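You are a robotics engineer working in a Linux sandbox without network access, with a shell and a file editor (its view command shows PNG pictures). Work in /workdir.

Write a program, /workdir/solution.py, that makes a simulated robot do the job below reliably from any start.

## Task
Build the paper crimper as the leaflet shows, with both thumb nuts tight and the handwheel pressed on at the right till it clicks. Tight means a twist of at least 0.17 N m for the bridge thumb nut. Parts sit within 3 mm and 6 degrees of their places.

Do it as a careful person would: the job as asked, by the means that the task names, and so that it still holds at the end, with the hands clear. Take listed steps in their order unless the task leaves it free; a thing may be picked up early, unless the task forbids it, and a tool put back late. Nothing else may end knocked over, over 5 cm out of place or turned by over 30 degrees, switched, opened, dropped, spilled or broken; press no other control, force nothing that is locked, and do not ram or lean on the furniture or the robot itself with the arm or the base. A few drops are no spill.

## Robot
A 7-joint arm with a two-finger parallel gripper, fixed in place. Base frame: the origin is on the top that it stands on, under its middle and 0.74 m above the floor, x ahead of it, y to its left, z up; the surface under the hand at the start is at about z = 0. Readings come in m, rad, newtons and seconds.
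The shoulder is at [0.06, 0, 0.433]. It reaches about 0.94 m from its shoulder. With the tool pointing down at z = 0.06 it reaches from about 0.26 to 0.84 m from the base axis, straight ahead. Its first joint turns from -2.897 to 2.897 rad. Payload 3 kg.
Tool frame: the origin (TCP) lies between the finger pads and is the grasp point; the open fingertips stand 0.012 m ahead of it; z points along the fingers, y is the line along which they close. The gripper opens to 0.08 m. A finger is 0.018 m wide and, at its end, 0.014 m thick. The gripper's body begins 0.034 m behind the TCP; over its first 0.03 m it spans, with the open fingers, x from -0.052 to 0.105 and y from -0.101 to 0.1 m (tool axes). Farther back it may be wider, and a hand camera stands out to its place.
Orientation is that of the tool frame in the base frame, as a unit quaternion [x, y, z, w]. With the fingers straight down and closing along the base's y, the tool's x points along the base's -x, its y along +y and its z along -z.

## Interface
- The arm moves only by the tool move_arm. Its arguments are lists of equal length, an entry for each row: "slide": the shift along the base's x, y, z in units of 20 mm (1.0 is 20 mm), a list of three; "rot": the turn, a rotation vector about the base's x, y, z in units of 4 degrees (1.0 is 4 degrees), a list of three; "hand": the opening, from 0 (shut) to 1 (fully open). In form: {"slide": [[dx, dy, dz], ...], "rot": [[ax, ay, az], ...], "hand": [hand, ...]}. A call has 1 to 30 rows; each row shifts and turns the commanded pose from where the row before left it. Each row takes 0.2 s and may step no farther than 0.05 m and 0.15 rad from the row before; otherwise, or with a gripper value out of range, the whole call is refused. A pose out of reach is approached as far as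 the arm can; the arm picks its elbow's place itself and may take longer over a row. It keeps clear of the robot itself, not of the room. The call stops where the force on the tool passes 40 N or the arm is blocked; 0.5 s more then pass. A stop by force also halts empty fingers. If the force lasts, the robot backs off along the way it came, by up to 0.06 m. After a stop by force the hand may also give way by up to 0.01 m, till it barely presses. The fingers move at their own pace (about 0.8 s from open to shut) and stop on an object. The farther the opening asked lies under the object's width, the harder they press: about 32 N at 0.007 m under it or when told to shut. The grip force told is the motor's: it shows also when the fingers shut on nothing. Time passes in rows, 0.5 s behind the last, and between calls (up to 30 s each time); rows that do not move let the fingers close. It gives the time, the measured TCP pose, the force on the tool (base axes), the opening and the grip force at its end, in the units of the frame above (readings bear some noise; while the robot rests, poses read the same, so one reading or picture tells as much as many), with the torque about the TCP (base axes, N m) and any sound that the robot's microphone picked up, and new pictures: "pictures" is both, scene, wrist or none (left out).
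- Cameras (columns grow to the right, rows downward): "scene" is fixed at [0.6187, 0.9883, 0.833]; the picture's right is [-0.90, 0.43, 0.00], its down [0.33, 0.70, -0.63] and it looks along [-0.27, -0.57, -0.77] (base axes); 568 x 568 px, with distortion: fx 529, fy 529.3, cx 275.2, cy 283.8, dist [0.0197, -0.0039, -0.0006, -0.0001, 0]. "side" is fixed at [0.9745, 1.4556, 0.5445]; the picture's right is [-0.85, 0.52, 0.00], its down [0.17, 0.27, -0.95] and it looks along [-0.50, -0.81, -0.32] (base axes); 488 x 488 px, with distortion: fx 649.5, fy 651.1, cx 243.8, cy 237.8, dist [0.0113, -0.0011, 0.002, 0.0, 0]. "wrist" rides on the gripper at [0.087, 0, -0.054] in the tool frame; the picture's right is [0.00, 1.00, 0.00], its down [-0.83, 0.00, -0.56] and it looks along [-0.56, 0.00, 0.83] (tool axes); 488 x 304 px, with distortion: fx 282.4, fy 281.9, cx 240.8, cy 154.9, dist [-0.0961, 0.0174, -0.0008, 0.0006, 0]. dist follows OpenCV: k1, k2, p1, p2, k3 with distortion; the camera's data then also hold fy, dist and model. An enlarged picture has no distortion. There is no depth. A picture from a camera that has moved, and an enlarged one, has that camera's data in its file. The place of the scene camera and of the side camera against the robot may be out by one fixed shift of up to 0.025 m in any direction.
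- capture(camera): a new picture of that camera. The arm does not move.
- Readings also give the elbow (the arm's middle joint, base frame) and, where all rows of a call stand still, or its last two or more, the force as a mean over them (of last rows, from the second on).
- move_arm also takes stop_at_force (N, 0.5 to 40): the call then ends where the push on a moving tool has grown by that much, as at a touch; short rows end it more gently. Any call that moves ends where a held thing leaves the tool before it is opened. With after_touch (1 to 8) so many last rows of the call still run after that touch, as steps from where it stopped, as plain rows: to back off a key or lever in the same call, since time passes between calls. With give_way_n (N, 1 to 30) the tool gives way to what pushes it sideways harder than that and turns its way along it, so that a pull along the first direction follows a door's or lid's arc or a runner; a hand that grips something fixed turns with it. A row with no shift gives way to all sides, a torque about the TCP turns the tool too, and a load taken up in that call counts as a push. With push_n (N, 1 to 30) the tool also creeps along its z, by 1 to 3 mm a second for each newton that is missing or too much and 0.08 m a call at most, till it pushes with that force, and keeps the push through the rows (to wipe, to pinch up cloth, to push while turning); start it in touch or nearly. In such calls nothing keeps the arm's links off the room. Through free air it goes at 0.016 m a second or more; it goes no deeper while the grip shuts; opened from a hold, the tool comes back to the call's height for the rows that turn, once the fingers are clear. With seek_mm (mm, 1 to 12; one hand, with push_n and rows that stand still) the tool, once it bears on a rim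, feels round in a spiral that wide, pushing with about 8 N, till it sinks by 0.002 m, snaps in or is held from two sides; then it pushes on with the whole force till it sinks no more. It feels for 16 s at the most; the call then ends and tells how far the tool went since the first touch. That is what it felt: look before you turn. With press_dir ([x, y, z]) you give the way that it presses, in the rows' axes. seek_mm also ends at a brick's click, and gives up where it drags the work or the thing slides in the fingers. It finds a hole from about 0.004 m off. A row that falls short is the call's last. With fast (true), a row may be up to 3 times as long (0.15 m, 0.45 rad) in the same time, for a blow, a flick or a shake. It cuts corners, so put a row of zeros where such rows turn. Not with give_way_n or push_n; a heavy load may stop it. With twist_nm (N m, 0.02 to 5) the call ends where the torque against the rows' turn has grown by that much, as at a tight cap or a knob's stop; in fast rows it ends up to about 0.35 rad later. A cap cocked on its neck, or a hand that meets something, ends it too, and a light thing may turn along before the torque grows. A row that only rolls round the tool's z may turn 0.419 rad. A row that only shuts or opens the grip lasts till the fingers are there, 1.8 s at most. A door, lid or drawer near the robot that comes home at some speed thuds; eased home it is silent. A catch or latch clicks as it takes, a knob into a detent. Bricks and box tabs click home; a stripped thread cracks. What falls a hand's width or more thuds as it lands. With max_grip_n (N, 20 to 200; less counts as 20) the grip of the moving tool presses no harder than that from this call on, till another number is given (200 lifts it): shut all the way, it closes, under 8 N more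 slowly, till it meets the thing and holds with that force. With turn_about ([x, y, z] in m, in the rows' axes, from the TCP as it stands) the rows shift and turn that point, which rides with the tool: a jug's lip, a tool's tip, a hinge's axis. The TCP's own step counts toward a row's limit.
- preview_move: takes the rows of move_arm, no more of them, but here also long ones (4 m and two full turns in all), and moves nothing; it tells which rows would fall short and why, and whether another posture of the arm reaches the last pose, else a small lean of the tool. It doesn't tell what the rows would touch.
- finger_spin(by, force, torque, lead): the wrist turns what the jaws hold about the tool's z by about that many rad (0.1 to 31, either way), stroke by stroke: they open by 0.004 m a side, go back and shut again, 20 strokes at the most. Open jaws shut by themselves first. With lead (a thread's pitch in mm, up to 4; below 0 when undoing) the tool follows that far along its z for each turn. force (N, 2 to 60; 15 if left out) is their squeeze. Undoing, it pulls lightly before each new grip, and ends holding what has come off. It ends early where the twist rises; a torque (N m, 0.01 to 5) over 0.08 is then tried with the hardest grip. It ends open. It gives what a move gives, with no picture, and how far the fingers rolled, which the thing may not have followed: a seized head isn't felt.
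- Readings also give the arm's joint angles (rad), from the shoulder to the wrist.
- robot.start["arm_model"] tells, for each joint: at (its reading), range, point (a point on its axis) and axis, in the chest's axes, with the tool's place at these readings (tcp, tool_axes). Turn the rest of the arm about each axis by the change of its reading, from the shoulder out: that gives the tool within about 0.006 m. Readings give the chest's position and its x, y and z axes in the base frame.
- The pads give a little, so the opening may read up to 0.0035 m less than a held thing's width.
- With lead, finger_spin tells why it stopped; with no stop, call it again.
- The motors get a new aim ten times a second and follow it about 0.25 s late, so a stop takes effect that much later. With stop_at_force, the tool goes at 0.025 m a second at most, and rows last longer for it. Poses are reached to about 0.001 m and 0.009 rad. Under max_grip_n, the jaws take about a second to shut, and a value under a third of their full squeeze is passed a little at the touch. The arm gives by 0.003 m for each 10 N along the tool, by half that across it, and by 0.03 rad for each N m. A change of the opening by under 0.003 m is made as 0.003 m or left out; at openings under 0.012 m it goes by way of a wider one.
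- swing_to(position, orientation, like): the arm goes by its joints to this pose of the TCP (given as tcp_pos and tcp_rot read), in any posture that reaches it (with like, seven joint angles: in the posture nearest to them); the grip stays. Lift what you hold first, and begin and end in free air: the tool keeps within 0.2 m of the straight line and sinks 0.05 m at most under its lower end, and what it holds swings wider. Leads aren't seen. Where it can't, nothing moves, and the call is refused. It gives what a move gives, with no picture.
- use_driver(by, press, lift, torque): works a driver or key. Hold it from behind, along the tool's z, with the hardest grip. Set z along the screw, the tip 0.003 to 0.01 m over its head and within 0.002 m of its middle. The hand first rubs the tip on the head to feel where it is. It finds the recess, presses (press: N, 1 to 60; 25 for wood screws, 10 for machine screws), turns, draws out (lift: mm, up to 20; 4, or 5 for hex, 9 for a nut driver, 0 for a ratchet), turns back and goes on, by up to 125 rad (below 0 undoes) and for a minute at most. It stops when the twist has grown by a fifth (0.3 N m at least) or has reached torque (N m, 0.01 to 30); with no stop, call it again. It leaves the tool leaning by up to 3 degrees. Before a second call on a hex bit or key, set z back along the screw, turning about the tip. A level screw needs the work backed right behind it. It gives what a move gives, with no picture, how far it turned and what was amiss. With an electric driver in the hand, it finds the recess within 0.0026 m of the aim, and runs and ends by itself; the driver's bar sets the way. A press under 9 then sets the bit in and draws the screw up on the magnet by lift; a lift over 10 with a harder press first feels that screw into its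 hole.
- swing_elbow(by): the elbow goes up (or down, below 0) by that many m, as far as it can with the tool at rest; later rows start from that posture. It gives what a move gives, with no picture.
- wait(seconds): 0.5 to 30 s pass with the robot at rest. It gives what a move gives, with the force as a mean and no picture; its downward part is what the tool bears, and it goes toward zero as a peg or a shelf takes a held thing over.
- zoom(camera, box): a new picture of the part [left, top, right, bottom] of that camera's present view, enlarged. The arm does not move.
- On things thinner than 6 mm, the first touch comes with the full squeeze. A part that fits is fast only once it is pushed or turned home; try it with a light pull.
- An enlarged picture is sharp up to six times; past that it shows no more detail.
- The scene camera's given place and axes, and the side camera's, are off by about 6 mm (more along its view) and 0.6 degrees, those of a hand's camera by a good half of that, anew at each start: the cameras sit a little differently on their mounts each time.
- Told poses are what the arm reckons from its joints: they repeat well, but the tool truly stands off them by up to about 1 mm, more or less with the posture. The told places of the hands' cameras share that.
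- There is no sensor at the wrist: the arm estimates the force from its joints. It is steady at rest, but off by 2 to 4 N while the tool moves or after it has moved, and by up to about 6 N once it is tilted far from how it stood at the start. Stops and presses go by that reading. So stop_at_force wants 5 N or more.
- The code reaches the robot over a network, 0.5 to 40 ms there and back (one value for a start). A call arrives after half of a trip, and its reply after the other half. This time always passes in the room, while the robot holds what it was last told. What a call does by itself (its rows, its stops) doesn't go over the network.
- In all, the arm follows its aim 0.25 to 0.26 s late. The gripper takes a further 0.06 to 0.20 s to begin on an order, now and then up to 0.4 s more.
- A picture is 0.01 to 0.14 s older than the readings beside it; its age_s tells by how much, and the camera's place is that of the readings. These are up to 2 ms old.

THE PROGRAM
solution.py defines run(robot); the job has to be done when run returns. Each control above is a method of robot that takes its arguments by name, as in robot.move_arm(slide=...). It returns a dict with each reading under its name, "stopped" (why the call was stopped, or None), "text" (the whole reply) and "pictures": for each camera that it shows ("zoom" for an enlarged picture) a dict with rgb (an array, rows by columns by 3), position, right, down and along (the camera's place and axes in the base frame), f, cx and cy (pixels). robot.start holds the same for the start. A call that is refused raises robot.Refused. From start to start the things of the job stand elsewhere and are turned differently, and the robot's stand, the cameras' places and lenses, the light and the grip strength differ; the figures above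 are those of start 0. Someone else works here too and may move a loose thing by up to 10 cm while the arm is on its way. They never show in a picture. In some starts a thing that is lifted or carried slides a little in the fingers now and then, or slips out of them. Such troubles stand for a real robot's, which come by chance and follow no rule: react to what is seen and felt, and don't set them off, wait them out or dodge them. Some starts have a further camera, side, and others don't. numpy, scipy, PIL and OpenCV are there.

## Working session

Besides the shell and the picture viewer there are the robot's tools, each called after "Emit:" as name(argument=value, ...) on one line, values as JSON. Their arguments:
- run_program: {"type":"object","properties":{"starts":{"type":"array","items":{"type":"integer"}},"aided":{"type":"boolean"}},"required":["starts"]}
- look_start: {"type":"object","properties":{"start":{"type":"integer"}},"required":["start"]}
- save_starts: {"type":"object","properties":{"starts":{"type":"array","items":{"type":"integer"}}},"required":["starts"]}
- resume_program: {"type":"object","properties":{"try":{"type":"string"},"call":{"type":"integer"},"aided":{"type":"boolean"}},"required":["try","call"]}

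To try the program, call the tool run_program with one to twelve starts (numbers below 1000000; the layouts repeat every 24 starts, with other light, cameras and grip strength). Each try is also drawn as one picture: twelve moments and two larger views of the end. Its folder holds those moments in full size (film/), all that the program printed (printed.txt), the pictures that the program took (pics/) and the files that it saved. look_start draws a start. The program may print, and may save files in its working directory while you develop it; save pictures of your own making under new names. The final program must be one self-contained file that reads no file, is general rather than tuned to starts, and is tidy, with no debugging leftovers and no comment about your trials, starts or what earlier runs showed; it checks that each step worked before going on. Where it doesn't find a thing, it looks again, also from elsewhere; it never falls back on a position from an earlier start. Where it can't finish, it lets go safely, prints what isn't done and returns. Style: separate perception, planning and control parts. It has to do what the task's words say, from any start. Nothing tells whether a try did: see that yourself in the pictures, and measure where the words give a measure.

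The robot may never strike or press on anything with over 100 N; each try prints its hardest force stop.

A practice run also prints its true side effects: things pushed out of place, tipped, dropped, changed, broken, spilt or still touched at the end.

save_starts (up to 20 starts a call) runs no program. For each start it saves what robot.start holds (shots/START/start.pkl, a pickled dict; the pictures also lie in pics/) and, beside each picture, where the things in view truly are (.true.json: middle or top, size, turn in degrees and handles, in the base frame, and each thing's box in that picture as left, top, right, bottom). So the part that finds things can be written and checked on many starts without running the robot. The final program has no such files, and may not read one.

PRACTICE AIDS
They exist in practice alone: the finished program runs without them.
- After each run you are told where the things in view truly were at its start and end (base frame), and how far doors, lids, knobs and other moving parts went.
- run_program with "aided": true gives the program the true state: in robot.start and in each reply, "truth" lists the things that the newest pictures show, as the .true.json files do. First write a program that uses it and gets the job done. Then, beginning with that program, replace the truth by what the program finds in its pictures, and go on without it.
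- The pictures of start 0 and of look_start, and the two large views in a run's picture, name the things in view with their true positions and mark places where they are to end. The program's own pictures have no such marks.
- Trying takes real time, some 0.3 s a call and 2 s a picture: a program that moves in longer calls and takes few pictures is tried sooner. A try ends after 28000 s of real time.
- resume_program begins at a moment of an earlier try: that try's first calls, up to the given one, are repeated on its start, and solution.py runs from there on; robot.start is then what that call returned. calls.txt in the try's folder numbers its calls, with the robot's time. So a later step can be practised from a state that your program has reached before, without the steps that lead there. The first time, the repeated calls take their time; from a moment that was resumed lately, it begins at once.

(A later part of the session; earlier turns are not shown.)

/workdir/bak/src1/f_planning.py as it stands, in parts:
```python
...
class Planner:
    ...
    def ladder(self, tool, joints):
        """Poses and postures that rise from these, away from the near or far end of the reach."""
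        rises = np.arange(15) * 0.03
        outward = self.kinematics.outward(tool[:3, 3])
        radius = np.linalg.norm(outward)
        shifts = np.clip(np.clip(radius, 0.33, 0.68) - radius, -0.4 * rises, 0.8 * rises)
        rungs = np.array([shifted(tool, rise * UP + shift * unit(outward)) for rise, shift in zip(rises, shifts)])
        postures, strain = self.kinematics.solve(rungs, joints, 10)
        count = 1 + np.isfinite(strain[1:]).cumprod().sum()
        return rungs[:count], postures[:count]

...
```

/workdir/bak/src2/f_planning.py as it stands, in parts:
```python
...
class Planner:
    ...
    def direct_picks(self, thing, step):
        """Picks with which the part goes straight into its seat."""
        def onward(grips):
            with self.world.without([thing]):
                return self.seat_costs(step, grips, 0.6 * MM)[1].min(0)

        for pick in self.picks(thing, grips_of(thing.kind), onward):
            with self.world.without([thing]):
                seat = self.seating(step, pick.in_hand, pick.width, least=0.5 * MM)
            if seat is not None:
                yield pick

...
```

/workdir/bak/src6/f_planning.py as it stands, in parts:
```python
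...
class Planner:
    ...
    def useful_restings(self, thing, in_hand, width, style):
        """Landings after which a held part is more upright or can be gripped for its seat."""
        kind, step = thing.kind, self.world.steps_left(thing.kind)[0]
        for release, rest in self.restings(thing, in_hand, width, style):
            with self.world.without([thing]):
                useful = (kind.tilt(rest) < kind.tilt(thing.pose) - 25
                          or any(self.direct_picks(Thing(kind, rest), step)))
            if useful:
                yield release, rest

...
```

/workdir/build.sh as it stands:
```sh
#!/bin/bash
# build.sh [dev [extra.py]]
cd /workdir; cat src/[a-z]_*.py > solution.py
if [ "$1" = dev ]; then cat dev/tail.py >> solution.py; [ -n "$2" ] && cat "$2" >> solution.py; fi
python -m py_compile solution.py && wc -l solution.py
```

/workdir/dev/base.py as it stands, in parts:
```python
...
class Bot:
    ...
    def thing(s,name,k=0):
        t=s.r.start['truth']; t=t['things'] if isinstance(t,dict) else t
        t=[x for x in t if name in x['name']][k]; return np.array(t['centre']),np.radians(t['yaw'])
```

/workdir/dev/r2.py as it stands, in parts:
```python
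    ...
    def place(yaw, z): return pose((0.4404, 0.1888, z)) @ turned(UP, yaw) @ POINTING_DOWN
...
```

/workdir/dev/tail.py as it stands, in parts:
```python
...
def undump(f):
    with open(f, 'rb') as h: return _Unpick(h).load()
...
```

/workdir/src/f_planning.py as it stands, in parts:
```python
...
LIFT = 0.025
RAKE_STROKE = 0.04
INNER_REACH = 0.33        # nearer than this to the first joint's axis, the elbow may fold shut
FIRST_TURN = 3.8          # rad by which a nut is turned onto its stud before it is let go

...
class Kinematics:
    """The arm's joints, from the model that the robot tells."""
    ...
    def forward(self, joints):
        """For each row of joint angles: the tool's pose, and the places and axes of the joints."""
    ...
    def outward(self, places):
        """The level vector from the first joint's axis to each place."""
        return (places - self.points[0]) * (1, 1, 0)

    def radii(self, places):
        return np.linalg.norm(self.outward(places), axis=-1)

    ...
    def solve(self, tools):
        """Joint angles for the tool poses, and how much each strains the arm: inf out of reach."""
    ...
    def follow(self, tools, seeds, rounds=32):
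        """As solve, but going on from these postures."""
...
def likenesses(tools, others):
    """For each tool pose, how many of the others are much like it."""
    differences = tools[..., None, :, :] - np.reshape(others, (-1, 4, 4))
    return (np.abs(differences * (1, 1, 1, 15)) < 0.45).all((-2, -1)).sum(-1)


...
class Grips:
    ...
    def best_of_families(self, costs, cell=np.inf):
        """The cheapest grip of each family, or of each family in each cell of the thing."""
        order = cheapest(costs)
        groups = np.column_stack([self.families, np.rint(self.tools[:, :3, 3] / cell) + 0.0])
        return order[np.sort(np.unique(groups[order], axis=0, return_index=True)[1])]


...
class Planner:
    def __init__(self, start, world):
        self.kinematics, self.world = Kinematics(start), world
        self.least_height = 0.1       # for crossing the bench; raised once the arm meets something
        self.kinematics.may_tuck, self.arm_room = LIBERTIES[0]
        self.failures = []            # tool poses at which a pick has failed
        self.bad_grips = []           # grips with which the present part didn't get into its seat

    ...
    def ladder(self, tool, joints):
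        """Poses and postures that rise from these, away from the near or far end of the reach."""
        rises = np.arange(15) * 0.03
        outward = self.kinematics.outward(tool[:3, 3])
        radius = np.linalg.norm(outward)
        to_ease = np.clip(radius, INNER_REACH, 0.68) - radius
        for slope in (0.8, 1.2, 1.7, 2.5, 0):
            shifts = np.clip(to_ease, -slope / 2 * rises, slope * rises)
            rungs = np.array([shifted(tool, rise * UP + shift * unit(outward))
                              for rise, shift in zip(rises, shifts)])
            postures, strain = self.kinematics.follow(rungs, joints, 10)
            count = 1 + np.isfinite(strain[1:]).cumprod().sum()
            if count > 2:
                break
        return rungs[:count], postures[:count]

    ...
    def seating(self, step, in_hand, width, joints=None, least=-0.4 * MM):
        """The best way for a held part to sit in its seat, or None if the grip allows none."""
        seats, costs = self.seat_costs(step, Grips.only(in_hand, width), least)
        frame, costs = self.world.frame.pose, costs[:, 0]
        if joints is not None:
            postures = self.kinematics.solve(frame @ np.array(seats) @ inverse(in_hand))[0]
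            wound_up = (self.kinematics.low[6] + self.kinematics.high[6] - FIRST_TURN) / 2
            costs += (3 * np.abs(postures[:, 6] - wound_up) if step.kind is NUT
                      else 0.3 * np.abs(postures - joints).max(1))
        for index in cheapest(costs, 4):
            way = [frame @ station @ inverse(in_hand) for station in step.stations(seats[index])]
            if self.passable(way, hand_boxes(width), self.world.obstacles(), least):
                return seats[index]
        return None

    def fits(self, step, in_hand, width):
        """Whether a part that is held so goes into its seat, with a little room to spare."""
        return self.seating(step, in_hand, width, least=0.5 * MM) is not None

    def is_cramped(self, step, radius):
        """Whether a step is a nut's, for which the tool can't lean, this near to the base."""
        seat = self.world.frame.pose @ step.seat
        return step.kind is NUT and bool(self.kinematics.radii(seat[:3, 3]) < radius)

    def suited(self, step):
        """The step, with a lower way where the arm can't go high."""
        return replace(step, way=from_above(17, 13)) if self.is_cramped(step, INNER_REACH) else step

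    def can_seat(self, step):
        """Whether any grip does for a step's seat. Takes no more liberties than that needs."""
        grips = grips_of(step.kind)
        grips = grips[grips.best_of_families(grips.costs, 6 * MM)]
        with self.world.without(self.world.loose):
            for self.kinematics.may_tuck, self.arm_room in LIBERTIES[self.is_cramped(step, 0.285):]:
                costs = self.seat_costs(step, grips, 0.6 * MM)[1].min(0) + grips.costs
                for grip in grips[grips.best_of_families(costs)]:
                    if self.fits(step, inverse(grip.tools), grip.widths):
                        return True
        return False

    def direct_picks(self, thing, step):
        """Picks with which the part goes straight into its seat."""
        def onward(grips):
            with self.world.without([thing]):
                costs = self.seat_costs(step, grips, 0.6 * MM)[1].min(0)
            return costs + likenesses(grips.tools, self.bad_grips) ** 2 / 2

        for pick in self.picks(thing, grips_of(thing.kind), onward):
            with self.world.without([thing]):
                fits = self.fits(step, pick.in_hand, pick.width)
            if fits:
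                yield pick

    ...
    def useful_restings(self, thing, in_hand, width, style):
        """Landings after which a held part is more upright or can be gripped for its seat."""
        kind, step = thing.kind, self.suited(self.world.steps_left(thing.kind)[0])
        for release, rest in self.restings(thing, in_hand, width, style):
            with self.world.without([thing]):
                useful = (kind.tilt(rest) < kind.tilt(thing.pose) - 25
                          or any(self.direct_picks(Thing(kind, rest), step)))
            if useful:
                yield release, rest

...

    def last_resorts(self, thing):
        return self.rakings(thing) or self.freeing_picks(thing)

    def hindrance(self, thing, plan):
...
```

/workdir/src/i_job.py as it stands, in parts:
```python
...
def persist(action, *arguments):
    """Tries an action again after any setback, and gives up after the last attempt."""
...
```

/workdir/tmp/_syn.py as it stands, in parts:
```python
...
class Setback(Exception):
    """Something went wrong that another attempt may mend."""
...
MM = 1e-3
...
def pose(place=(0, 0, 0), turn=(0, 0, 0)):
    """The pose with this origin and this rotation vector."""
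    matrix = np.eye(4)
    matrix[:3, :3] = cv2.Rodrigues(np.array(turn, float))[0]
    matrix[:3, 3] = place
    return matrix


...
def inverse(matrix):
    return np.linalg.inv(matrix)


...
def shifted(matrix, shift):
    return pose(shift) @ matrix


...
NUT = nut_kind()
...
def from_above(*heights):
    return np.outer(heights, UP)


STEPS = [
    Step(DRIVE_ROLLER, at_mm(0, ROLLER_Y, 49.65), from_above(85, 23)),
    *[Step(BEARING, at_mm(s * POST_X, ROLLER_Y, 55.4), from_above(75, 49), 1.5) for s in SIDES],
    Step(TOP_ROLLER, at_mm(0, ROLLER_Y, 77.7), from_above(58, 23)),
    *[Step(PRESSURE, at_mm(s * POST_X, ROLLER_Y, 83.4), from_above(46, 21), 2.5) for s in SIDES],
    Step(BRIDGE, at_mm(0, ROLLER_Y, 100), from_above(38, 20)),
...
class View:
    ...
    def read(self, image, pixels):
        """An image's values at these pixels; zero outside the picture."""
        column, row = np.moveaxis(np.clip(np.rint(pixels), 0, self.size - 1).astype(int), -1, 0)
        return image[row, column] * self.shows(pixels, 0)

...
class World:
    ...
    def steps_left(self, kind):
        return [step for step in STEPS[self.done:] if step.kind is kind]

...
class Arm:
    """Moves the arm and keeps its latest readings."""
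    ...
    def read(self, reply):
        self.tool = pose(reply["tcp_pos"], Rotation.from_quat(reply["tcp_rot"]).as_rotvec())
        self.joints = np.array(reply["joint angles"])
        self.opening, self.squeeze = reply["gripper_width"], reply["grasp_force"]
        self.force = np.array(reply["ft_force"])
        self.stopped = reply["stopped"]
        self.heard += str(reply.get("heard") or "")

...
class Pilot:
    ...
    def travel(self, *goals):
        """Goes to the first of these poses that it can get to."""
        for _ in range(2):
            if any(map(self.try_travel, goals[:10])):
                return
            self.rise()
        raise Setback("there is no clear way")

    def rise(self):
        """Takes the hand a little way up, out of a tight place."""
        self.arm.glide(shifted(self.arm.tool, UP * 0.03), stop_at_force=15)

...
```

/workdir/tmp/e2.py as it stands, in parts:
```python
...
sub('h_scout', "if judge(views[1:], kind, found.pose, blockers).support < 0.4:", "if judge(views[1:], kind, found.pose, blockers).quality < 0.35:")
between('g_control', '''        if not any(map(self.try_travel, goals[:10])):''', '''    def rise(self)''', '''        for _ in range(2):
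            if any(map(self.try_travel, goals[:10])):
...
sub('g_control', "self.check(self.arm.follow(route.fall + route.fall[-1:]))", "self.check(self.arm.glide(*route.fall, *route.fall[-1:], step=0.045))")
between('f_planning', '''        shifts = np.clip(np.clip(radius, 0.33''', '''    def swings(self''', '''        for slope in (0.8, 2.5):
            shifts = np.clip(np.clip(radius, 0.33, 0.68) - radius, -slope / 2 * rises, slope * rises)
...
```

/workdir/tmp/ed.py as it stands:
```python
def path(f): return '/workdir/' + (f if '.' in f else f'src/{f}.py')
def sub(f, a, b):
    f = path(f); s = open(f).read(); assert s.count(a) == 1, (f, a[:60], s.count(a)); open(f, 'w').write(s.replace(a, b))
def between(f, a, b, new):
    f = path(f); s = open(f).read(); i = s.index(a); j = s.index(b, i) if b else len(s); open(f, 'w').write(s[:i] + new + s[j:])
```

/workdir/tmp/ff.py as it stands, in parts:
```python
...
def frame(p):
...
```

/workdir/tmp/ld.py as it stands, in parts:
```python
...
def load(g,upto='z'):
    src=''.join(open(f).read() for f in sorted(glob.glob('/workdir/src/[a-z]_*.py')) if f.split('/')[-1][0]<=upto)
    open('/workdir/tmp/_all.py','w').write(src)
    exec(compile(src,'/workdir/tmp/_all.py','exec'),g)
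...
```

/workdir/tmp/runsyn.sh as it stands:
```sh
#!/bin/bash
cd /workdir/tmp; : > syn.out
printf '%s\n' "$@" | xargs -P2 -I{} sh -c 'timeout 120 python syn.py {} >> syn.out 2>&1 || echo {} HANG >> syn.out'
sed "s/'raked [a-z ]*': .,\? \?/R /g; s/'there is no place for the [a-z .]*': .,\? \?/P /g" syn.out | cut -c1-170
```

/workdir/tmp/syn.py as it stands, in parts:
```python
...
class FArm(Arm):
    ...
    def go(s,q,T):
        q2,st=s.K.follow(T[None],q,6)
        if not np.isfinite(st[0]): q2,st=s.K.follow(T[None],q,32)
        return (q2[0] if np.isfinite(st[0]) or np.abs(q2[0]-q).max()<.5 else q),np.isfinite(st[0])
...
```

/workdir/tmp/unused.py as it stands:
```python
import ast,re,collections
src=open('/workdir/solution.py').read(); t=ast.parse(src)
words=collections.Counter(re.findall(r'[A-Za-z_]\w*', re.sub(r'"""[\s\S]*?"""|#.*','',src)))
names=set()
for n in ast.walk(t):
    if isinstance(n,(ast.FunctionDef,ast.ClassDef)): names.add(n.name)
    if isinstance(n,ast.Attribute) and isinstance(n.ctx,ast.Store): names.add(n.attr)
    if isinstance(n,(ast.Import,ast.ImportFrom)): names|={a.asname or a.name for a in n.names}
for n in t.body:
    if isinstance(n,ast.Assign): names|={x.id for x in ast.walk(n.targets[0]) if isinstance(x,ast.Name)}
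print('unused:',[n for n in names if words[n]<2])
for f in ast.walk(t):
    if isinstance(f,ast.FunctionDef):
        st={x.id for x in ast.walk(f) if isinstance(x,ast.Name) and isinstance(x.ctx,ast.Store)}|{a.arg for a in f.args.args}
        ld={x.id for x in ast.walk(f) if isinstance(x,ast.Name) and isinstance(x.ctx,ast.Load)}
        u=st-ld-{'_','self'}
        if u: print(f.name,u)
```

Emit:
resume_program(try="059_start9", call=265, aided=true)

```text
start 9: the program ran to its end; ended at 1269 s after 425 calls; force stops 0; side effects: none; picture: runs/061_start9/film.png
truly, at the start (base frame, m): paper crimper frame middle [0.242, -0.256, 0.064], turned -167.0 degrees; silver drive roller middle [0.17, -0.028, 0.024], turned -11.0 degrees; gold top roller middle [0.174, -0.476, 0.024], turned 1.0 degrees; white bearing block middle [0.442, -0.376, 0.02], turned -149.0 degrees; black pressure block middle [0.301, -0.577, 0.014], turned 119.0 degrees; white bearing block middle [0.187, -0.139, 0.02], turned -128.0 degrees; black pressure block middle [0.359, 0.112, 0.014], turned 81.0 degrees; silver bridge middle [0.364, -0.454, 0.017], turned 91.0 degrees; black feed plate middle [0.403, -0.194, 0.019], turned 37.0 degrees; bridge thumb nut middle [0.292, -0.532, 0.012], turned -155.0 degrees; bridge thumb nut middle [0.301, 0.028, 0.012], turned -140.0 degrees; black handwheel middle [0.359, 0.022, 0.034], turned -91.0 degrees; paper crimper leaflet middle [-0.035, -0.367, 0.133], turned 94.0 degrees; blue project board middle [0.282, -0.255, 0.011], turned 91.0 degrees
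truly, at the end (base frame, m): paper crimper frame middle [0.221, -0.167, 0.064], turned -167.0 degrees; silver drive roller middle [0.217, -0.186, 0.056], turned 103.0 degrees; gold top roller middle [0.226, -0.184, 0.084], turned -77.0 degrees; white bearing block middle [0.275, -0.173, 0.076], turned -167.0 degrees; black pressure block middle [0.275, -0.173, 0.098], turned -167.0 degrees; white bearing block middle [0.176, -0.196, 0.076], turned -167.0 degrees; silver bridge middle [0.226, -0.185, 0.11], turned -167.0 degrees; black feed plate middle [0.396, -0.162, 0.019], turned 37.0 degrees; bridge thumb nut middle [0.376, -0.282, 0.012], turned 149.0 degrees; bridge thumb nut middle [0.18, -0.214, 0.119], turned -169.0 degrees; black handwheel middle [0.353, 0.054, 0.034], turned 0.0 degrees; blue project board middle [0.274, -0.222, 0.011], turned 90.0 degrees; paper crimper leaflet middle [-0.035, -0.367, 0.133], turned 94.0 degrees
push True [  7.4 -27.4   0.3] [-0.02281188  0.0949955  -0.00160109]
frame [ 0.22069334 -0.16709471  0.0652    ] -167.0668308317895
r 0.2452872966391011
Setback: the jaws didn't get round the thumb nut.
r 0.2615424523939811
Setback: the thumb nut has left the jaws.
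Setback: there is no clear way.
Setback: there is no clear way.
Setback: the thumb nut has left the jaws.
Setback: the thumb nut can't be made out well enough.
Setback: there is no clear way.
Setback: there is no clear way.
Setback: the thumb nut has left the jaws.
Setback: there is no clear way.
Setback: there is no clear way.
Setback: there is no clear way.
Setback: there is no clear way.
EXC Setback('too many setbacks')
MB 609 calls 425 sim 1269.0 cpu 127 wall 1005
```

```bash
cd /workdir && sed -n '1,200p' runs/061_start9/dev.txt | grep -v "ID[0-9]\|loose\|frame frame" | cut -c1-190 | head -64; ls runs/061_start9 | grep state | tr '\n' ' '
```

```text
push True [  7.4 -27.4   0.3] [-0.02281188  0.0949955  -0.00160109]
#9 t485 confirm_frame 
frame [ 0.22069334 -0.16709471  0.0652    ] -167.0668308317895
r 0.2452872966391011
#16 t504 do ===== 7 thumb nut
#  TUCK True [-0.13  0.41  0.56  2.57  2.37 -0.31 -0.63] [-0.18  0.41  0.62  2.58  2.3  -0.31 -0.55]
#25 t519 take thumb nut p0 r0 w24 [0. 7.] c7.3
  #28 move_arm {'stop_at_force': 9} z0.0357 f[0.1, 0.1, 0.2] w0.0347  row 7: the force on the tool changed by as 
Setback: the jaws didn't get round the thumb nut.
#31 t528 do ===== 7 thumb nut
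#31 t528 survey 
#  TUCK True [ 0.21  0.42  0.26  2.63  2.33 -0.15  1.2 ] [ 0.23  0.42  0.26  2.64  2.29 -0.14  1.25]
#47 t551 take thumb nut p-0 r0 w24 [0. 7.] c7.3
#  TUCK True [-1.52  0.28  0.58  2.6   2.69 -0.35 -0.23] [-1.53  0.28  0.6   2.6   2.66 -0.35 -0.19]
  #59 [12] held nut q0.96 (s0.94 c0.99 v0.89 e60) d-0.2 -0.8 -0.6 -0.5 0.7 -0.0
  #61 [13] held nut q0.97 (s0.95 c0.99 v0.88 e58) d0.1 -0.0 0.4 -0.3 0.1 0.0
#63 t575 enter 
  #64 move_arm {'stop_at_force': 8} z0.1331 f[-1.0, -1.0, 0.5] w0.0239  row 5: the force on the tool changed by as 
  #65 move_arm {'twist_nm': 0.44999999999999996} z0.1329 f[5.8, 1.2, -1.9] w0.0237 tz0.1 q7 2.053 None out of reach, approached as far as the arm can: row 19 (row 19: joint 5, 7 at its end (
  #68 [15] seated nut q0.94 (s0.90 c0.99 v1.00 e67) d-0.1 -0.5 5.8 0.2 -0.4 -0.2
#68 t583 tighten 
#  TUCK True [-1.37  0.24  0.42  2.66  2.79 -0.28 -2.94] [-1.43  0.24  0.51  2.67  2.71 -0.29 -2.84]
  #73 finger_spin {'by': np.float64(14.765312851539202), 'force': 60, 'torque': 0.3, 'lead': 1.0} z0.1301 f[0.8, 0.0, -0.7] w0.0377  None fingers rolled: 14.765 strokes: 6
  #74 finger_spin {'by': np.float64(14.765312851539202), 'force': 60, 'torque': 0.3, 'lead': 1.0} z0.129 f[1.4, -0.2, -0.7] w0.0377  None fingers rolled: 14.765 strokes: 6
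  #75 finger_spin {'by': np.float64(14.765312851539202), 'force': 60, 'torque': 0.3, 'lead': 1.0} z0.1316 f[0.7, 0.5, -0.6] w0.0369  None fingers rolled: 12.741 strokes: 6
  #76 finger_spin {'by': 1.0, 'force': 60, 'torque': 0.3, 'lead': 1.0} z0.1315 f[1.3, -0.2, -1.8] w0.0374  the twist at the wrist rose to the torque  fingers rolled: 0.035 strokes: 2
  #79 [16] seated nut q0.91 (s0.86 c0.98 v1.00 e64) d-0.1 -0.9 0.3 0.8 -0.1 -0.0
r 0.2615424523939811
#79 t787 do ===== 8 thumb nut
#89 t801 take thumb nut p-0 r-0 w24 [0. 7.] c4.0
  #97 REFUSED swing_to it found no way there; nothing moved
#  TUCK False [-1.06  0.31  0.55  2.54  2.69 -0.37 -2.95] [-1.11  0.46 -0.04  2.22  0.04  0.46  0.19]
  #99 REFUSED swing_to it found no way there; nothing moved
#  TUCK False [-1.06  0.31  0.55  2.54  2.69 -0.37 -2.95] [-1.1   0.39 -0.04  2.23  0.03  0.52  0.19]
#100 t816 put_down 
  #101 [21] held nut q0.97 (s0.94 c1.00 v1.00 e68) d0.1 -0.0 0.7 0.2 0.3 0.0
  #102 swing_to {} z0.1854 f[1.9, -1.0, 1.4] w0.0  the held thing left the tool; the commande heard: thud
Setback: the thumb nut has left the jaws.
#103 t821 do ===== 8 thumb nut
#103 t821 survey 
#119 t845 take thumb nut p0 r-0 w24 [0. 7.] c4.0
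  #127 REFUSED swing_to it found no way there; nothing moved
#  TUCK False [-1.06  0.31  0.55  2.54  2.69 -0.37 -2.95] [-1.17  0.44  0.02  2.26 -0.02  0.45 -3.1 ]
  #129 REFUSED swing_to it found no way there; nothing moved
#  TUCK False [-1.06  0.31  0.55  2.54  2.69 -0.37 -2.95] [-1.18  0.36  0.02  2.27 -0.02  0.51 -3.1 ]
#130 t859 put_down 
  #131 [26] held nut q0.97 (s0.95 c0.99 v0.93 e64) d0.1 -0.4 0.6 -0.1 -0.2 0.0
  #134 [27] held nut q0.96 (s0.94 c0.99 v0.92 e62) d0.2 -0.1 0.9 -0.0 -0.0 0.0
Setback: there is no clear way.
#137 t876 do ===== 8 thumb nut
#146 t889 take thumb nut p0 r0 w24 [0. 7.] c4.5
  #154 REFUSED swing_to it found no way there; nothing moved
#  TUCK False [-1.06  0.31  0.55  2.54  2.69 -0.37 -2.95] [-1.16  0.35  0.02  2.43 -0.03  0.37 -3.01]
  #156 REFUSED swing_to it found no way there; nothing moved
#  TUCK False [-1.06  0.31  0.55  2.54  2.69 -0.37 -2.95] [-1.16  0.27  0.03  2.44 -0.02  0.44 -3.01]
#157 t903 put_down 
  #158 [32] held nut q0.97 (s0.96 c1.00 v0.90 e63) d0.0 -0.8 0.3 -0.3 0.1 0.0
  #161 [33] held nut q0.94 (s0.90 c0.99 v0.91 e62) d0.1 0.0 0.7 0.0 -0.1 0.0
Setback: there is no clear way.
#164 t920 do ===== 8 thumb nut
#173 t933 take thumb nut p0 r0 w24 [0. 7.] c4.5
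  #180 move_arm {} z0.1655 f[0.5, 0.0, -0.5] w0.0  row 4: the held thing left the tool; the c heard: thud
Setback: the thumb nut has left the jaws.
#181 t944 do ===== 8 thumb nut
state_103.pkl state_137.pkl state_16.pkl state_164.pkl state_181.pkl state_207.pkl state_235.pkl state_267.pkl state_290.pkl state_31.pkl state_329.pkl state_361.pkl state_398.pkl state_63.pkl state_68.pkl state_79.pkl 
```

```bash
cd /workdir/tmp && cat > e1.py <<'EOF'
from ed import *
sub('f_planning','''            postures = self.kinematics.solve(frame @ np.array(seats) @ inverse(in_hand))[0]
''','''            tools = frame @ np.array(seats) @ inverse(in_hand)
            postures = self.kinematics.solve(tools)[0]
            costs += 9 * likenesses(pose(frame[:3, :3] @ step.way[0] * MM) @ tools, self.failures)
''')
sub('f_planning',"# tool poses at which a pick has failed","# tool poses at which a pick failed, or that had no way there")
sub('g_control','''            self.rise()
        raise Setback("there is no clear way")''','''            self.rise()
        self.planner.failures += goals[:1]
        raise Setback("there is no clear way")''')
EOF
python e1.py; awk 'length>100' ../src/*.py; cd ..; grep -n "^ *344\b\|^ *343\b\|^ *345\b" runs/061_start9/calls.txt | cut -c1-150; cat > dev/tuck.py <<'EOF'
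def DEV(robot):
    _s = Arm.swing
    def swing(s, T, q):
        r = _s(s, T, q)
        if abs(q[4]) > 1.5: print('#  TUCK', r, np.round(q, 2), np.round(s.joints, 2))
        return r
    Arm.swing = swing
    b, name, a = undump('/workdir/runs/061_start9/state_79.pkl'); b.arm.read(robot.start)
    b.world.mat = shifted(b.world.mat, (-.008, .033, 0)); b.world.stray = b.world.frame.middle
    for step in STEPS[8:]:
        print('r', b.planner.kinematics.radii((b.world.frame.pose @ step.seat)[:3, 3])); persist(b.do, b.planner.suited(step))
    persist(b.finish); print('done')
EOF
./build.sh dev dev/tuck.py
```

```text
343:343 787.4 s move_arm
344:344 787.4 s zoom
345:345 790.1 s move_arm
2954 solution.py
```

Emit:
resume_program(try="061_start9", call=344, aided=true)

```text
start 9: the program ran to its end; ended at 1297 s after 343 calls; force stops 0; side effects: none; picture: runs/062_start9/film.png
truly, at the start (base frame, m): paper crimper frame middle [0.242, -0.256, 0.064], turned -167.0 degrees; silver drive roller middle [0.17, -0.028, 0.024], turned -11.0 degrees; gold top roller middle [0.174, -0.476, 0.024], turned 1.0 degrees; white bearing block middle [0.442, -0.376, 0.02], turned -149.0 degrees; black pressure block middle [0.301, -0.577, 0.014], turned 119.0 degrees; white bearing block middle [0.187, -0.139, 0.02], turned -128.0 degrees; black pressure block middle [0.359, 0.112, 0.014], turned 81.0 degrees; silver bridge middle [0.364, -0.454, 0.017], turned 91.0 degrees; black feed plate middle [0.403, -0.194, 0.019], turned 37.0 degrees; bridge thumb nut middle [0.292, -0.532, 0.012], turned -155.0 degrees; bridge thumb nut middle [0.301, 0.028, 0.012], turned -140.0 degrees; black handwheel middle [0.359, 0.022, 0.034], turned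 -91.0 degrees; paper crimper leaflet middle [-0.035, -0.367, 0.133], turned 94.0 degrees; blue project board middle [0.282, -0.255, 0.011], turned 91.0 degrees
truly, at the end (base frame, m): paper crimper frame middle [0.221, -0.167, 0.064], turned -167.0 degrees; silver drive roller middle [0.217, -0.186, 0.056], turned 103.0 degrees; gold top roller middle [0.226, -0.184, 0.084], turned -77.0 degrees; white bearing block middle [0.275, -0.173, 0.076], turned -167.0 degrees; black pressure block middle [0.275, -0.173, 0.098], turned -167.0 degrees; white bearing block middle [0.176, -0.196, 0.076], turned -167.0 degrees; silver bridge middle [0.226, -0.185, 0.11], turned -167.0 degrees; black feed plate middle [0.396, -0.162, 0.019], turned 37.0 degrees; bridge thumb nut middle [0.274, -0.305, 0.012], turned 120.0 degrees; bridge thumb nut middle [0.18, -0.214, 0.119], turned -169.0 degrees; black handwheel middle [0.353, 0.054, 0.034], turned 0.0 degrees; blue project board middle [0.274, -0.222, 0.011], turned 90.0 degrees; paper crimper leaflet middle [-0.035, -0.367, 0.133], turned 94.0 degrees
r 0.2615424523939811
Setback: there is no clear way.
Setback: the thumb nut has left the jaws.
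Setback: the thumb nut has left the jaws.
Setback: there is no clear way.
Setback: there is no clear way.
Setback: there is no clear way.
Setback: the thumb nut has left the jaws.
Setback: there is no clear way.
Setback: the thumb nut has left the jaws.
Setback: there is no clear way.
Setback: there is no clear way.
Setback: there is no clear way.
EXC Setback('too many setbacks')
MB 418 calls 343 sim 1297.0 cpu 117 wall 543
```

```bash
cd /workdir && grep "TUCK\|left the tool" runs/062_start9/dev.txt | uniq | cut -c1-150 | awk 'NR%2==1' | head -16; grep "#.* take" runs/062_start9/dev.txt | head -3
```

```text
#  TUCK False [-1.06  0.31  0.55  2.54  2.69 -0.37 -2.95] [-1.1   0.46 -0.04  2.22  0.04  0.47  0.25]
  #51 move_arm {} z0.0459 f[1.1, -0.1, -1.2] w0.0  row 5: the held thing left the tool; the c 
#  TUCK False [-1.06  0.31  0.55  2.54  2.69 -0.37 -3.48] [-1.18  0.28  0.    2.42  0.    0.44 -3.01]
#  TUCK False [-1.06  0.31  0.55  2.54  2.69 -0.37 -2.17] [-1.18  0.34  0.02  2.45 -0.02  0.36 -3.1 ]
#  TUCK False [-1.06  0.31  0.55  2.54  2.69 -0.37 -1.64] [-1.12  0.26  0.02  2.6  -0.04  0.29 -2.9 ]
#  TUCK False [-1.06  0.31  0.55  2.54  2.69 -0.37 -1.12] [-1.13  0.26  0.02  2.59 -0.02  0.3  -2.93]
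  #190 swing_to {} z0.1835 f[1.7, 0.6, -1.3] w0.0  the held thing left the tool; the commande heard: thud
#  TUCK False [-1.06  0.31  0.55  2.54  2.69 -0.37 -0.33] [-1.13  0.17  0.02  2.59 -0.01  0.38 -3.05]
#  TUCK False [-1.06  0.31  0.55  2.54  2.69 -0.37 -2.95] [-1.01  0.09 -0.04  2.74  0.02  0.31  0.34]
#  TUCK False [-1.06  0.31  0.55  2.54  2.69 -0.37  0.19] [-1.04  0.2  -0.01  2.71 -0.    0.23 -2.76]
#  TUCK False [-1.06  0.31  0.55  2.54  2.69 -0.37 -3.48] [-0.98  0.15  0.02  2.79 -0.01  0.2  -2.26]
#  TUCK False [-1.06  0.31  0.55  2.54  2.69 -0.37 -2.17] [-0.89  0.16 -0.06  2.79  0.04  0.21  0.9 ]
#18 t817 take thumb nut p-0 r0 w24 [0. 7.] c4.0
#45 t856 take thumb nut p0 r0 w24 [0. 7.] c4.0
#69 t895 take thumb nut p0 r-0 w24 [0. 7.] c4.0
```

```bash
cd /workdir/tmp && cat > t9.py <<'EOF'
from syn import *
L=pickle.load(open('/workdir/runs/062_start9/log.pkl','rb')); start=pickle.load(open('/workdir/shots/9/start.pkl','rb')); K=Kinematics(start)
k=[i for i,l in enumerate(L) if isinstance(l[2],str)][0]
for n,kw,o in L[k-3:k+1]:
    if n=='swing_to': print(np.round(kw['position'],3),np.round(kw['like'],2),o if isinstance(o,str) else np.round(o['joint angles'],2))
    elif 'joint angles' in o: print(n,o['tcp_pos'],np.round(o['joint angles'],2))
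q0=np.array([l[2]['joint angles'] for l in L[:k] if 'joint angles' in l[2]][-1]); T=K.forward(np.linspace(q0,L[k][1]['like'],7))[0]
print(np.round(T[:,:3,3]*1e3).T, np.round(T[:,2,2],2))
EOF
python t9.py
```

```text
move_arm [0.2841, -0.4994, 0.0199] [-1.12  0.84 -0.02  2.07  0.04  0.22  0.26]
move_arm [0.2846, -0.4996, 0.0455] [-1.12  0.77 -0.02  2.1   0.04  0.27  0.26]
move_arm [0.2839, -0.5, 0.1661] [-1.1   0.46 -0.04  2.22  0.04  0.47  0.25]
[ 0.291 -0.168  0.174] [-1.06  0.31  0.55  2.54  2.69 -0.37 -2.95] it found no way there; nothing moved
[[ 284.  336.  359.  357.  339.  314.  291.]
 [-500. -480. -455. -415. -355. -271. -168.]
 [ 166.  174.  179.  177.  170.  166.  174.]] [-1.   -0.97 -0.93 -0.92 -0.94 -0.98 -1.  ]
```

```bash
cd /workdir && cp -r src bak/src12_tuck && cp bak/src10/f_planning.py src/f_planning.py && cd tmp && cat > e1.py <<'EOF'
from ed import *
sub('f_planning','RAKE_STROKE = 0.04\n','RAKE_STROKE = 0.04\nINNER_REACH = 0.33        # nearer than this to the first joint\'s axis, the elbow may fold shut\n')
sub('f_planning','np.clip(radius, 0.33, 0.68)','np.clip(radius, INNER_REACH, 0.68)')
sub('f_planning','''    def can_seat(self, step):''','''    def fits(self, step, in_hand, width):
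        """Whether a part that is held so goes into its seat, with a little room to spare."""
        return self.seating(step, in_hand, width, least=0.5 * MM) is not None

    def suited(self, step):
        """The step, with a lower way for a nut near the base: an upright tool can't rise there."""
        seat = self.world.frame.pose @ step.seat
        near = np.linalg.norm(self.kinematics.outward(seat[:3, 3])) < INNER_REACH
        return replace(step, way=from_above(17, 13)) if near and step.kind is NUT else step

    def can_seat(self, step):''')
sub('f_planning','''                for grip in grips[grips.best_of_families(costs)]:
                    seat = self.seating(step, inverse(grip.tools), grip.widths, least=0.5 * MM)
                    if seat is not None:
                        return True
''','''                if any(self.fits(step, inverse(grip.tools), grip.widths)
                       for grip in grips[grips.best_of_families(costs)]):
                    return True
''')
sub('f_planning','''                seat = self.seating(step, pick.in_hand, pick.width, least=0.5 * MM)
            if seat is not None:
''','''                fits = self.fits(step, pick.in_hand, pick.width)
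            if fits:
''')
sub('f_planning','kind, step = thing.kind, self.world.steps_left(thing.kind)[0]','kind, step = thing.kind, self.suited(self.world.steps_left(thing.kind)[0])')
sub('f_planning','''            postures = self.kinematics.solve(frame @ np.array(seats) @ inverse(in_hand))[0]
''','''            tools = frame @ np.array(seats) @ inverse(in_hand)
            postures = self.kinematics.solve(tools)[0]
            costs += 9 * likenesses(pose(frame[:3, :3] @ step.way[0] * MM) @ tools, self.failures)
''')
sub('f_planning',"# tool poses at which a pick has failed","# tool poses at which a pick failed, or that had no way there")
sub('f_planning','''    def last_resorts(self, thing):
''','''    def last_resorts(self, thing):
        """Ways of any sort to get a part out of a tight place."""
''')
sub('tmp/syn.py','s.K.follow(T[None],q,6)','s.K.solve(T[None],q,6)')
sub('tmp/syn.py','s.K.follow(T[None],q,32)','s.K.solve(T[None],q,32)')
EOF
python e1.py; cd ..; awk 'length>100' src/*.py; grep -n "tuck" src/*.py; ./build.sh; python tmp/unused.py; tmp/runsyn.sh 0 1 2 3 30 141 1017 1018 1002 1008 1041 1044
```

```text
src/h_scout.py:220:        world, kind, stuck = self.world, step.kind, []
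src/h_scout.py:230:                stuck.append(Thing(kind, found.pose, 2.0))
src/h_scout.py:232:        world.loose += [thing for thing in stuck[-1:] if not any(map(thing.overlaps, world.loose))]
2814 solution.py
unused: ['__add__', 'run', '__getitem__', '__len__']
1 L11 takes 11 25s  
0 L20 takes 12 25s  
3 L19 takes 13 31s  
2 L20 takes 15 55s  
30 L2 takes 13 28s  
141 L9 takes 13 39s  {R }
1017 L9 takes 14 51s  {R }
1018 L9 takes 13 50s FAIL 9 feed plate at [[269.0, 85.0]] frame [ 245. -217.] -164 {R 'the seat of the feed plate is out of reach.': 5}
1002 L9 takes 14 40s  {R }
1041 L9 takes 14 47s  {R }
1008 HANG
1044 HANG
```

```bash
cd /workdir && cp -r src bak/src13 && ./build.sh && cp solution.py bak/solution_final1.py && diff bak/src9/i_job.py src/i_job.py | grep '^>' | cut -c3- | tail -22; grep -nE "open\(|pickle|import os|truth|DEV" solution.py
```

```text
2814 solution.py

    def make_room(self, thing, plan):
        """Sees to a neighbour that leaves plan no pick of a part. Tells whether it could."""
        other = self.planner.hindrance(thing, plan)
        if other is None:
            return False
        was_doubtful, view = other.doubt, self.scout.inspect(other)
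        if view is None or was_doubtful:          # it may not be in the way after all
            return True
        return self.move_away(other, view, self.planner.staging_picks) or self.free(other, view)
        if not planner.can_seat(step):
            raise Setback(f"the seat of the {step.kind.name} is out of reach")
        plan = partial(planner.useful_picks, step=step)
            pick = self.approach(thing, view, plan)
                if planner.fits(step, pick.in_hand, pick.width):
            elif not (self.make_room(thing, plan) or self.free(thing, view)
                      or self.make_room(thing, planner.last_resorts)):
        self.pilot.travel(*[shifted(grip, UP * height) for height in (0.035, 0.014)])
            persist(self.do, self.planner.suited(step))
    deadline = time.process_time() + PATIENCE
        if time.process_time() > deadline:
            break
```

Emit:
run_program(starts=[48,51,52,54,55,56])

```text
start 48: the program ran to its end; ended at 1108 s after 502 calls; force stops 0; side effects: none; picture: runs/063_start48/film.png
truly, at the start (base frame, m): paper crimper frame middle [0.342, 0.498, 0.064], turned 9.0 degrees; silver drive roller middle [0.216, 0.723, 0.024], turned -5.0 degrees; gold top roller middle [0.231, 0.275, 0.024], turned 2.0 degrees; white bearing block middle [0.465, 0.4, 0.02], turned 78.0 degrees; black pressure block middle [0.17, 0.42, 0.013], turned -132.0 degrees; white bearing block middle [0.264, 0.701, 0.02], turned 0.0 degrees; black pressure block middle [0.148, 0.484, 0.008], turned -177.0 degrees; silver bridge middle [0.42, 0.302, 0.017], turned 92.0 degrees; black feed plate middle [0.432, 0.698, 0.019], turned 59.0 degrees; bridge thumb nut middle [0.36, 0.177, 0.012],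 turned -131.0 degrees; bridge thumb nut middle [0.277, 0.75, 0.012], turned -144.0 degrees; black handwheel middle [0.404, 0.777, 0.034], turned -88.0 degrees
truly, at the end (base frame, m): paper crimper frame middle [0.342, 0.497, 0.064], turned 9.0 degrees; silver drive roller middle [0.346, 0.516, 0.056], turned -81.0 degrees; gold top roller middle [0.339, 0.515, 0.084], turned 98.0 degrees; white bearing block middle [0.288, 0.508, 0.076], turned -171.0 degrees; black pressure block middle [0.389, 0.522, 0.098], turned 9.0 degrees; white bearing block middle [0.389, 0.523, 0.076], turned 8.0 degrees; black pressure block middle [0.289, 0.507, 0.098], turned 8.0 degrees; silver bridge middle [0.338, 0.515, 0.11], turned -172.0 degrees; black feed plate middle [0.346, 0.465, 0.063], turned -171.0 degrees; bridge thumb nut middle [0.291, 0.488, 0.119], turned 74.0 degrees; bridge thumb nut middle [0.387, 0.541, 0.119], turned -83.0 degrees; black handwheel middle [0.415, 0.526, 0.056], turned -82.0 degrees; paper crimper leaflet middle [-0.01, 0.528, 0.133], turned 93.0 degrees; blue project board middle [0.334, 0.499, 0.011], turned 92.0 degrees
Setback: the gold top roller has left the jaws.
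Setback: the jaws didn't get round the black pressure block.
The paper crimper is built.

start 51: the program ran to its end; ended at 1090 s after 470 calls; force stops 0; side effects: none; picture: runs/063_start51/film.png
truly, at the start (base frame, m): paper crimper frame middle [0.51, -0.185, 0.064], turned -93.0 degrees; silver drive roller middle [0.702, -0.161, 0.024], turned -111.0 degrees; gold top roller middle [0.254, -0.168, 0.024], turned -94.0 degrees; white bearing block middle [0.155, -0.274, 0.02], turned -95.0 degrees; black pressure block middle [0.345, -0.431, 0.014], turned 16.0 degrees; white bearing block middle [0.714, -0.247, 0.02], turned 3.0 degrees; black pressure block middle [0.749, -0.406, 0.014], turned 78.0 degrees; silver bridge middle [0.277, -0.358, 0.017], turned 1.0 degrees; black feed plate middle [0.575, -0.363, 0.019], turned -168.0 degrees; bridge thumb nut middle [0.155, -0.317, 0.012], turned 22.0 degrees; bridge thumb nut middle [0.789, -0.276, 0.012], turned 170.0 degrees; black handwheel middle [0.753, -0.35, 0.034], turned 178.0 degrees; paper crimper leaflet middle [0.441, 0.042, 0.133], turned 8.0 degrees; blue project board middle [0.475, -0.275, 0.011], turned 1.0 degrees
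truly, at the end (base frame, m): paper crimper frame middle [0.51, -0.185, 0.064], turned -93.0 degrees; silver drive roller middle [0.527, -0.193, 0.056], turned -3.0 degrees; gold top roller middle [0.527, -0.186, 0.084], turned 178.0 degrees; white bearing block middle [0.529, -0.135, 0.076], turned -92.0 degrees; black pressure block middle [0.529, -0.134, 0.098], turned 87.0 degrees; white bearing block middle [0.525, -0.236, 0.076], turned -93.0 degrees; black pressure block middle [0.525, -0.236, 0.098], turned -93.0 degrees; silver bridge middle [0.527, -0.186, 0.11], turned 87.0 degrees; black feed plate middle [0.477, -0.183, 0.063], turned 87.0 degrees; bridge thumb nut middle [0.544, -0.238, 0.119], turned -107.0 degrees; bridge thumb nut middle [0.51, -0.134, 0.119], turned 2.0 degrees; black handwheel middle [0.523, -0.263, 0.056], turned -3.0 degrees
Setback: the white bearing block needs another grip.
Setback: the black pressure block can't be made out well enough.
Setback: the thumb nut can't be made out well enough.
Setback: the thumb nut isn't tight.
The paper crimper is built.

start 52: the program ran to its end; ended at 1165 s after 517 calls; force stops 0; side effects: none; picture: runs/063_start52/film.png
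truly, at the start (base frame, m): paper crimper frame middle [0.326, 0.471, 0.064], turned 88.0 degrees; silver drive roller middle [0.235, 0.702, 0.024], turned -9.0 degrees; gold top roller middle [0.222, 0.254, 0.024], turned -1.0 degrees; white bearing block middle [0.482, 0.284, 0.02], turned 37.0 degrees; black pressure block middle [0.227, 0.36, 0.014], turned -24.0 degrees; white bearing block middle [0.201, 0.48, 0.02], turned -164.0 degrees; black pressure block middle [0.396, 0.702, 0.014], turned 112.0 degrees; silver bridge middle [0.412, 0.268, 0.017], turned 88.0 degrees; black feed plate middle [0.46, 0.614, 0.019], turned -80.0 degrees; bridge thumb nut middle [0.28, 0.232, 0.012], turned 23.0 degrees; bridge thumb nut middle [0.264, 0.802, 0.012], turned 128.0 degrees; black handwheel middle [0.427, 0.744, 0.034], turned -92.0 degrees
truly, at the end (base frame, m): paper crimper frame middle [0.326, 0.471, 0.064], turned 88.0 degrees; silver drive roller middle [0.309, 0.479, 0.056], turned 178.0 degrees; gold top roller middle [0.308, 0.472, 0.084], turned 179.0 degrees; white bearing block middle [0.309, 0.523, 0.076], turned 89.0 degrees; black pressure block middle [0.306, 0.421, 0.098], turned -92.0 degrees; white bearing block middle [0.307, 0.421, 0.076], turned 89.0 degrees; black pressure block middle [0.309, 0.523, 0.098], turned 89.0 degrees; silver bridge middle [0.309, 0.472, 0.11], turned 88.0 degrees; black feed plate middle [0.359, 0.471, 0.063], turned 88.0 degrees; bridge thumb nut middle [0.291, 0.523, 0.119], turned 16.0 degrees; bridge thumb nut middle [0.326, 0.42, 0.119], turned -126.0 degrees; black handwheel middle [0.311, 0.549, 0.056], turned 178.0 degrees; paper crimper leaflet middle [-0.02, 0.49, 0.133], turned 105.0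 degrees
Setback: the thumb nut has left the jaws.
Setback: the thumb nut has left the jaws.
Setback: the handwheel has left the jaws.
The paper crimper is built.

start 54: the program ran to its end; ended at 996 s after 417 calls; force stops 0; side effects: none; picture: runs/063_start54/film.png
truly, at the start (base frame, m): paper crimper frame middle [0.481, 0.141, 0.064], turned 94.0 degrees; silver drive roller middle [0.593, 0.366, 0.024], turned -55.0 degrees; gold top roller middle [0.276, 0.049, 0.024], turned -44.0 degrees; white bearing block middle [0.308, -0.097, 0.02], turned -11.0 degrees; black pressure block middle [0.266, -0.033, 0.014], turned 51.0 degrees; white bearing block middle [0.677, 0.278, 0.02], turned -45.0 degrees; black pressure block middle [0.788, 0.344, 0.014], turned -174.0 degrees; silver bridge middle [0.424, -0.071, 0.017], turned 45.0 degrees; black feed plate middle [0.686, 0.191, 0.02], turned 45.0 degrees; bridge thumb nut middle [0.251, -0.091, 0.012], turned -86.0 degrees; bridge thumb nut middle [0.636, 0.332, 0.012], turned -44.0 degrees; black handwheel middle [0.761, 0.266, 0.034], turned -136.0 degrees
truly, at the end (base frame, m): paper crimper frame middle [0.48, 0.141, 0.064], turned 95.0 degrees; silver drive roller middle [0.462, 0.146, 0.056], turned -175.0 degrees; gold top roller middle [0.462, 0.139, 0.084], turned 5.0 degrees; white bearing block middle [0.466, 0.088, 0.076], turned 95.0 degrees; black pressure block middle [0.466, 0.088, 0.098], turned 95.0 degrees; white bearing block middle [0.458, 0.19, 0.076], turned -85.0 degrees; silver bridge middle [0.462, 0.14, 0.11], turned 94.0 degrees; black feed plate middle [0.512, 0.143, 0.063], turned 94.0 degrees; bridge thumb nut middle [0.485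, 0.09, 0.119], turned -73.0 degrees; bridge thumb nut middle [0.439, 0.188, 0.119], turned 58.0 degrees; black handwheel middle [0.456, 0.216, 0.056], turned -175.0 degrees; paper crimper leaflet middle [0.312, 0.365, 0.133], turned 53.0 degrees
The paper crimper is built.

start 55: the program ran to its end; ended at 1105 s after 477 calls; force stops 0; side effects: none; picture: runs/063_start55/film.png
truly, at the start (base frame, m): paper crimper frame middle [0.46, 0.167, 0.064], turned 145.0 degrees; silver drive roller middle [0.602, 0.373, 0.024], turned -56.0 degrees; gold top roller middle [0.292, 0.049, 0.024], turned -41.0 degrees; white bearing block middle [0.319, 0.136, 0.02], turned -62.0 degrees; black pressure block middle [0.435, 0.045, 0.014], turned -132.0 degrees; white bearing block middle [0.55, 0.275, 0.02], turned 72.0 degrees; black pressure block middle [0.83, 0.326, 0.014], turned -35.0 degrees; silver bridge middle [0.443, -0.068, 0.017], turned 46.0 degrees; black feed plate middle [0.684, 0.143, 0.019], turned 91.0 degrees; bridge thumb nut middle [0.349, -0.071, 0.012], turned -105.0 degrees; bridge thumb nut middle [0.768, 0.41, 0.012], turned 175.0 degrees; black handwheel middle [0.772, 0.276, 0.034], turned -136.0 degrees; paper crimper leaflet middle [0.378, 0.421, 0.133], turned 40.0 degrees
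truly, at the end (base frame, m): paper crimper frame middle [0.459, 0.166, 0.064], turned 145.0 degrees; silver drive roller middle [0.444, 0.156, 0.056], turned -124.0 degrees; gold top roller middle [0.449, 0.152, 0.084], turned 56.0 degrees; white bearing block middle [0.492, 0.123, 0.076], turned -34.0 degrees; black pressure block middle [0.492, 0.123, 0.098], turned -34.0 degrees; white bearing block middle [0.407, 0.181, 0.076], turned 146.0 degrees; black pressure block middle [0.407, 0.181, 0.098], turned 146.0 degrees; silver bridge middle [0.45, 0.152, 0.11], turned 146.0 degrees; black feed plate middle [0.478, 0.193, 0.063], turned -34.0 degrees; bridge thumb nut middle [0.397, 0.165, 0.119], turned 117.0 degrees; bridge thumb nut middle [0.502, 0.139, 0.119], turned 143.0 degrees; black handwheel middle [0.386, 0.196, 0.056], turned -124.0 degrees; paper crimper leaflet middle [0.378, 0.421, 0.133], turned 40.0 degrees
Setback: the jaws didn't get round the thumb nut.
Setback: the thumb nut has left the jaws.
The paper crimper is built.

start 56: the program ran to its end; ended at 1040 s after 414 calls; force stops 0; side effects: none; picture: runs/063_start56/film.png
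truly, at the start (base frame, m): paper crimper frame middle [0.563, 0.062, 0.064], turned -43.0 degrees; silver drive roller middle [0.615, 0.362, 0.024], turned -52.0 degrees; gold top roller middle [0.29, 0.054, 0.024], turned -45.0 degrees; white bearing block middle [0.386, 0.113, 0.02], turned -59.0 degrees; black pressure block middle [0.389, -0.159, 0.014], turned 134.0 degrees; white bearing block middle [0.561, 0.437, 0.014], turned 51.0 degrees; black pressure block middle [0.785, 0.376, 0.014], turned 39.0 degrees; silver bridge middle [0.436, -0.07, 0.017], turned 43.0 degrees; black feed plate middle [0.45, 0.204, 0.019], turned -175.0 degrees; bridge thumb nut middle [0.368, -0.055, 0.012], turned -108.0 degrees; bridge thumb nut middle [0.751, 0.335, 0.012], turned -56.0 degrees; black handwheel middle [0.781, 0.257, 0.034], turned -134.0 degrees; blue project board middle [0.526, 0.126, 0.011], turned 43.0 degrees; paper crimper leaflet middle [0.325, 0.406, 0.133], turned 41.0 degrees
truly, at the end (base frame, m): paper crimper frame middle [0.563, 0.062, 0.064], turned -43.0 degrees; silver drive roller middle [0.581, 0.07, 0.056], turned -133.0 degrees; gold top roller middle [0.575, 0.074, 0.084], turned 47.0 degrees; white bearing block middle [0.613, 0.039, 0.076], turned -43.0 degrees; black pressure block middle [0.613, 0.04, 0.098], turned 137.0 degrees; white bearing block middle [0.538, 0.109, 0.076], turned -43.0 degrees; black pressure block middle [0.538, 0.109, 0.098], turned 138.0 degrees; silver bridge middle [0.576, 0.074, 0.11], turned 137.0 degrees; black feed plate middle [0.542, 0.038, 0.063], turned 137.0 degrees; bridge thumb nut middle [0.626, 0.054, 0.119], turned 92.0 degrees; bridge thumb nut middle [0.525, 0.095, 0.119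], turned -4.0 degrees; black handwheel middle [0.632, 0.022, 0.056], turned -133.0 degrees; paper crimper leaflet middle [0.325, 0.406, 0.133], turned 41.0 degrees; blue project board middle [0.526, 0.126, 0.011], turned 43.0 degrees
The paper crimper is built.
```

```bash
cd /workdir; ls; cmp solution.py bak/solution_final1.py && echo same; wc -l solution.py; ls runs | tail -8
```

```text
__pycache__
bak
build.sh
dev
dt
pics
runs
shots
solution.py
src
start0
tmp
same
2814 solution.py
061_start9
062_start9
063_start48
063_start51
063_start52
063_start54
063_start55
063_start56
```

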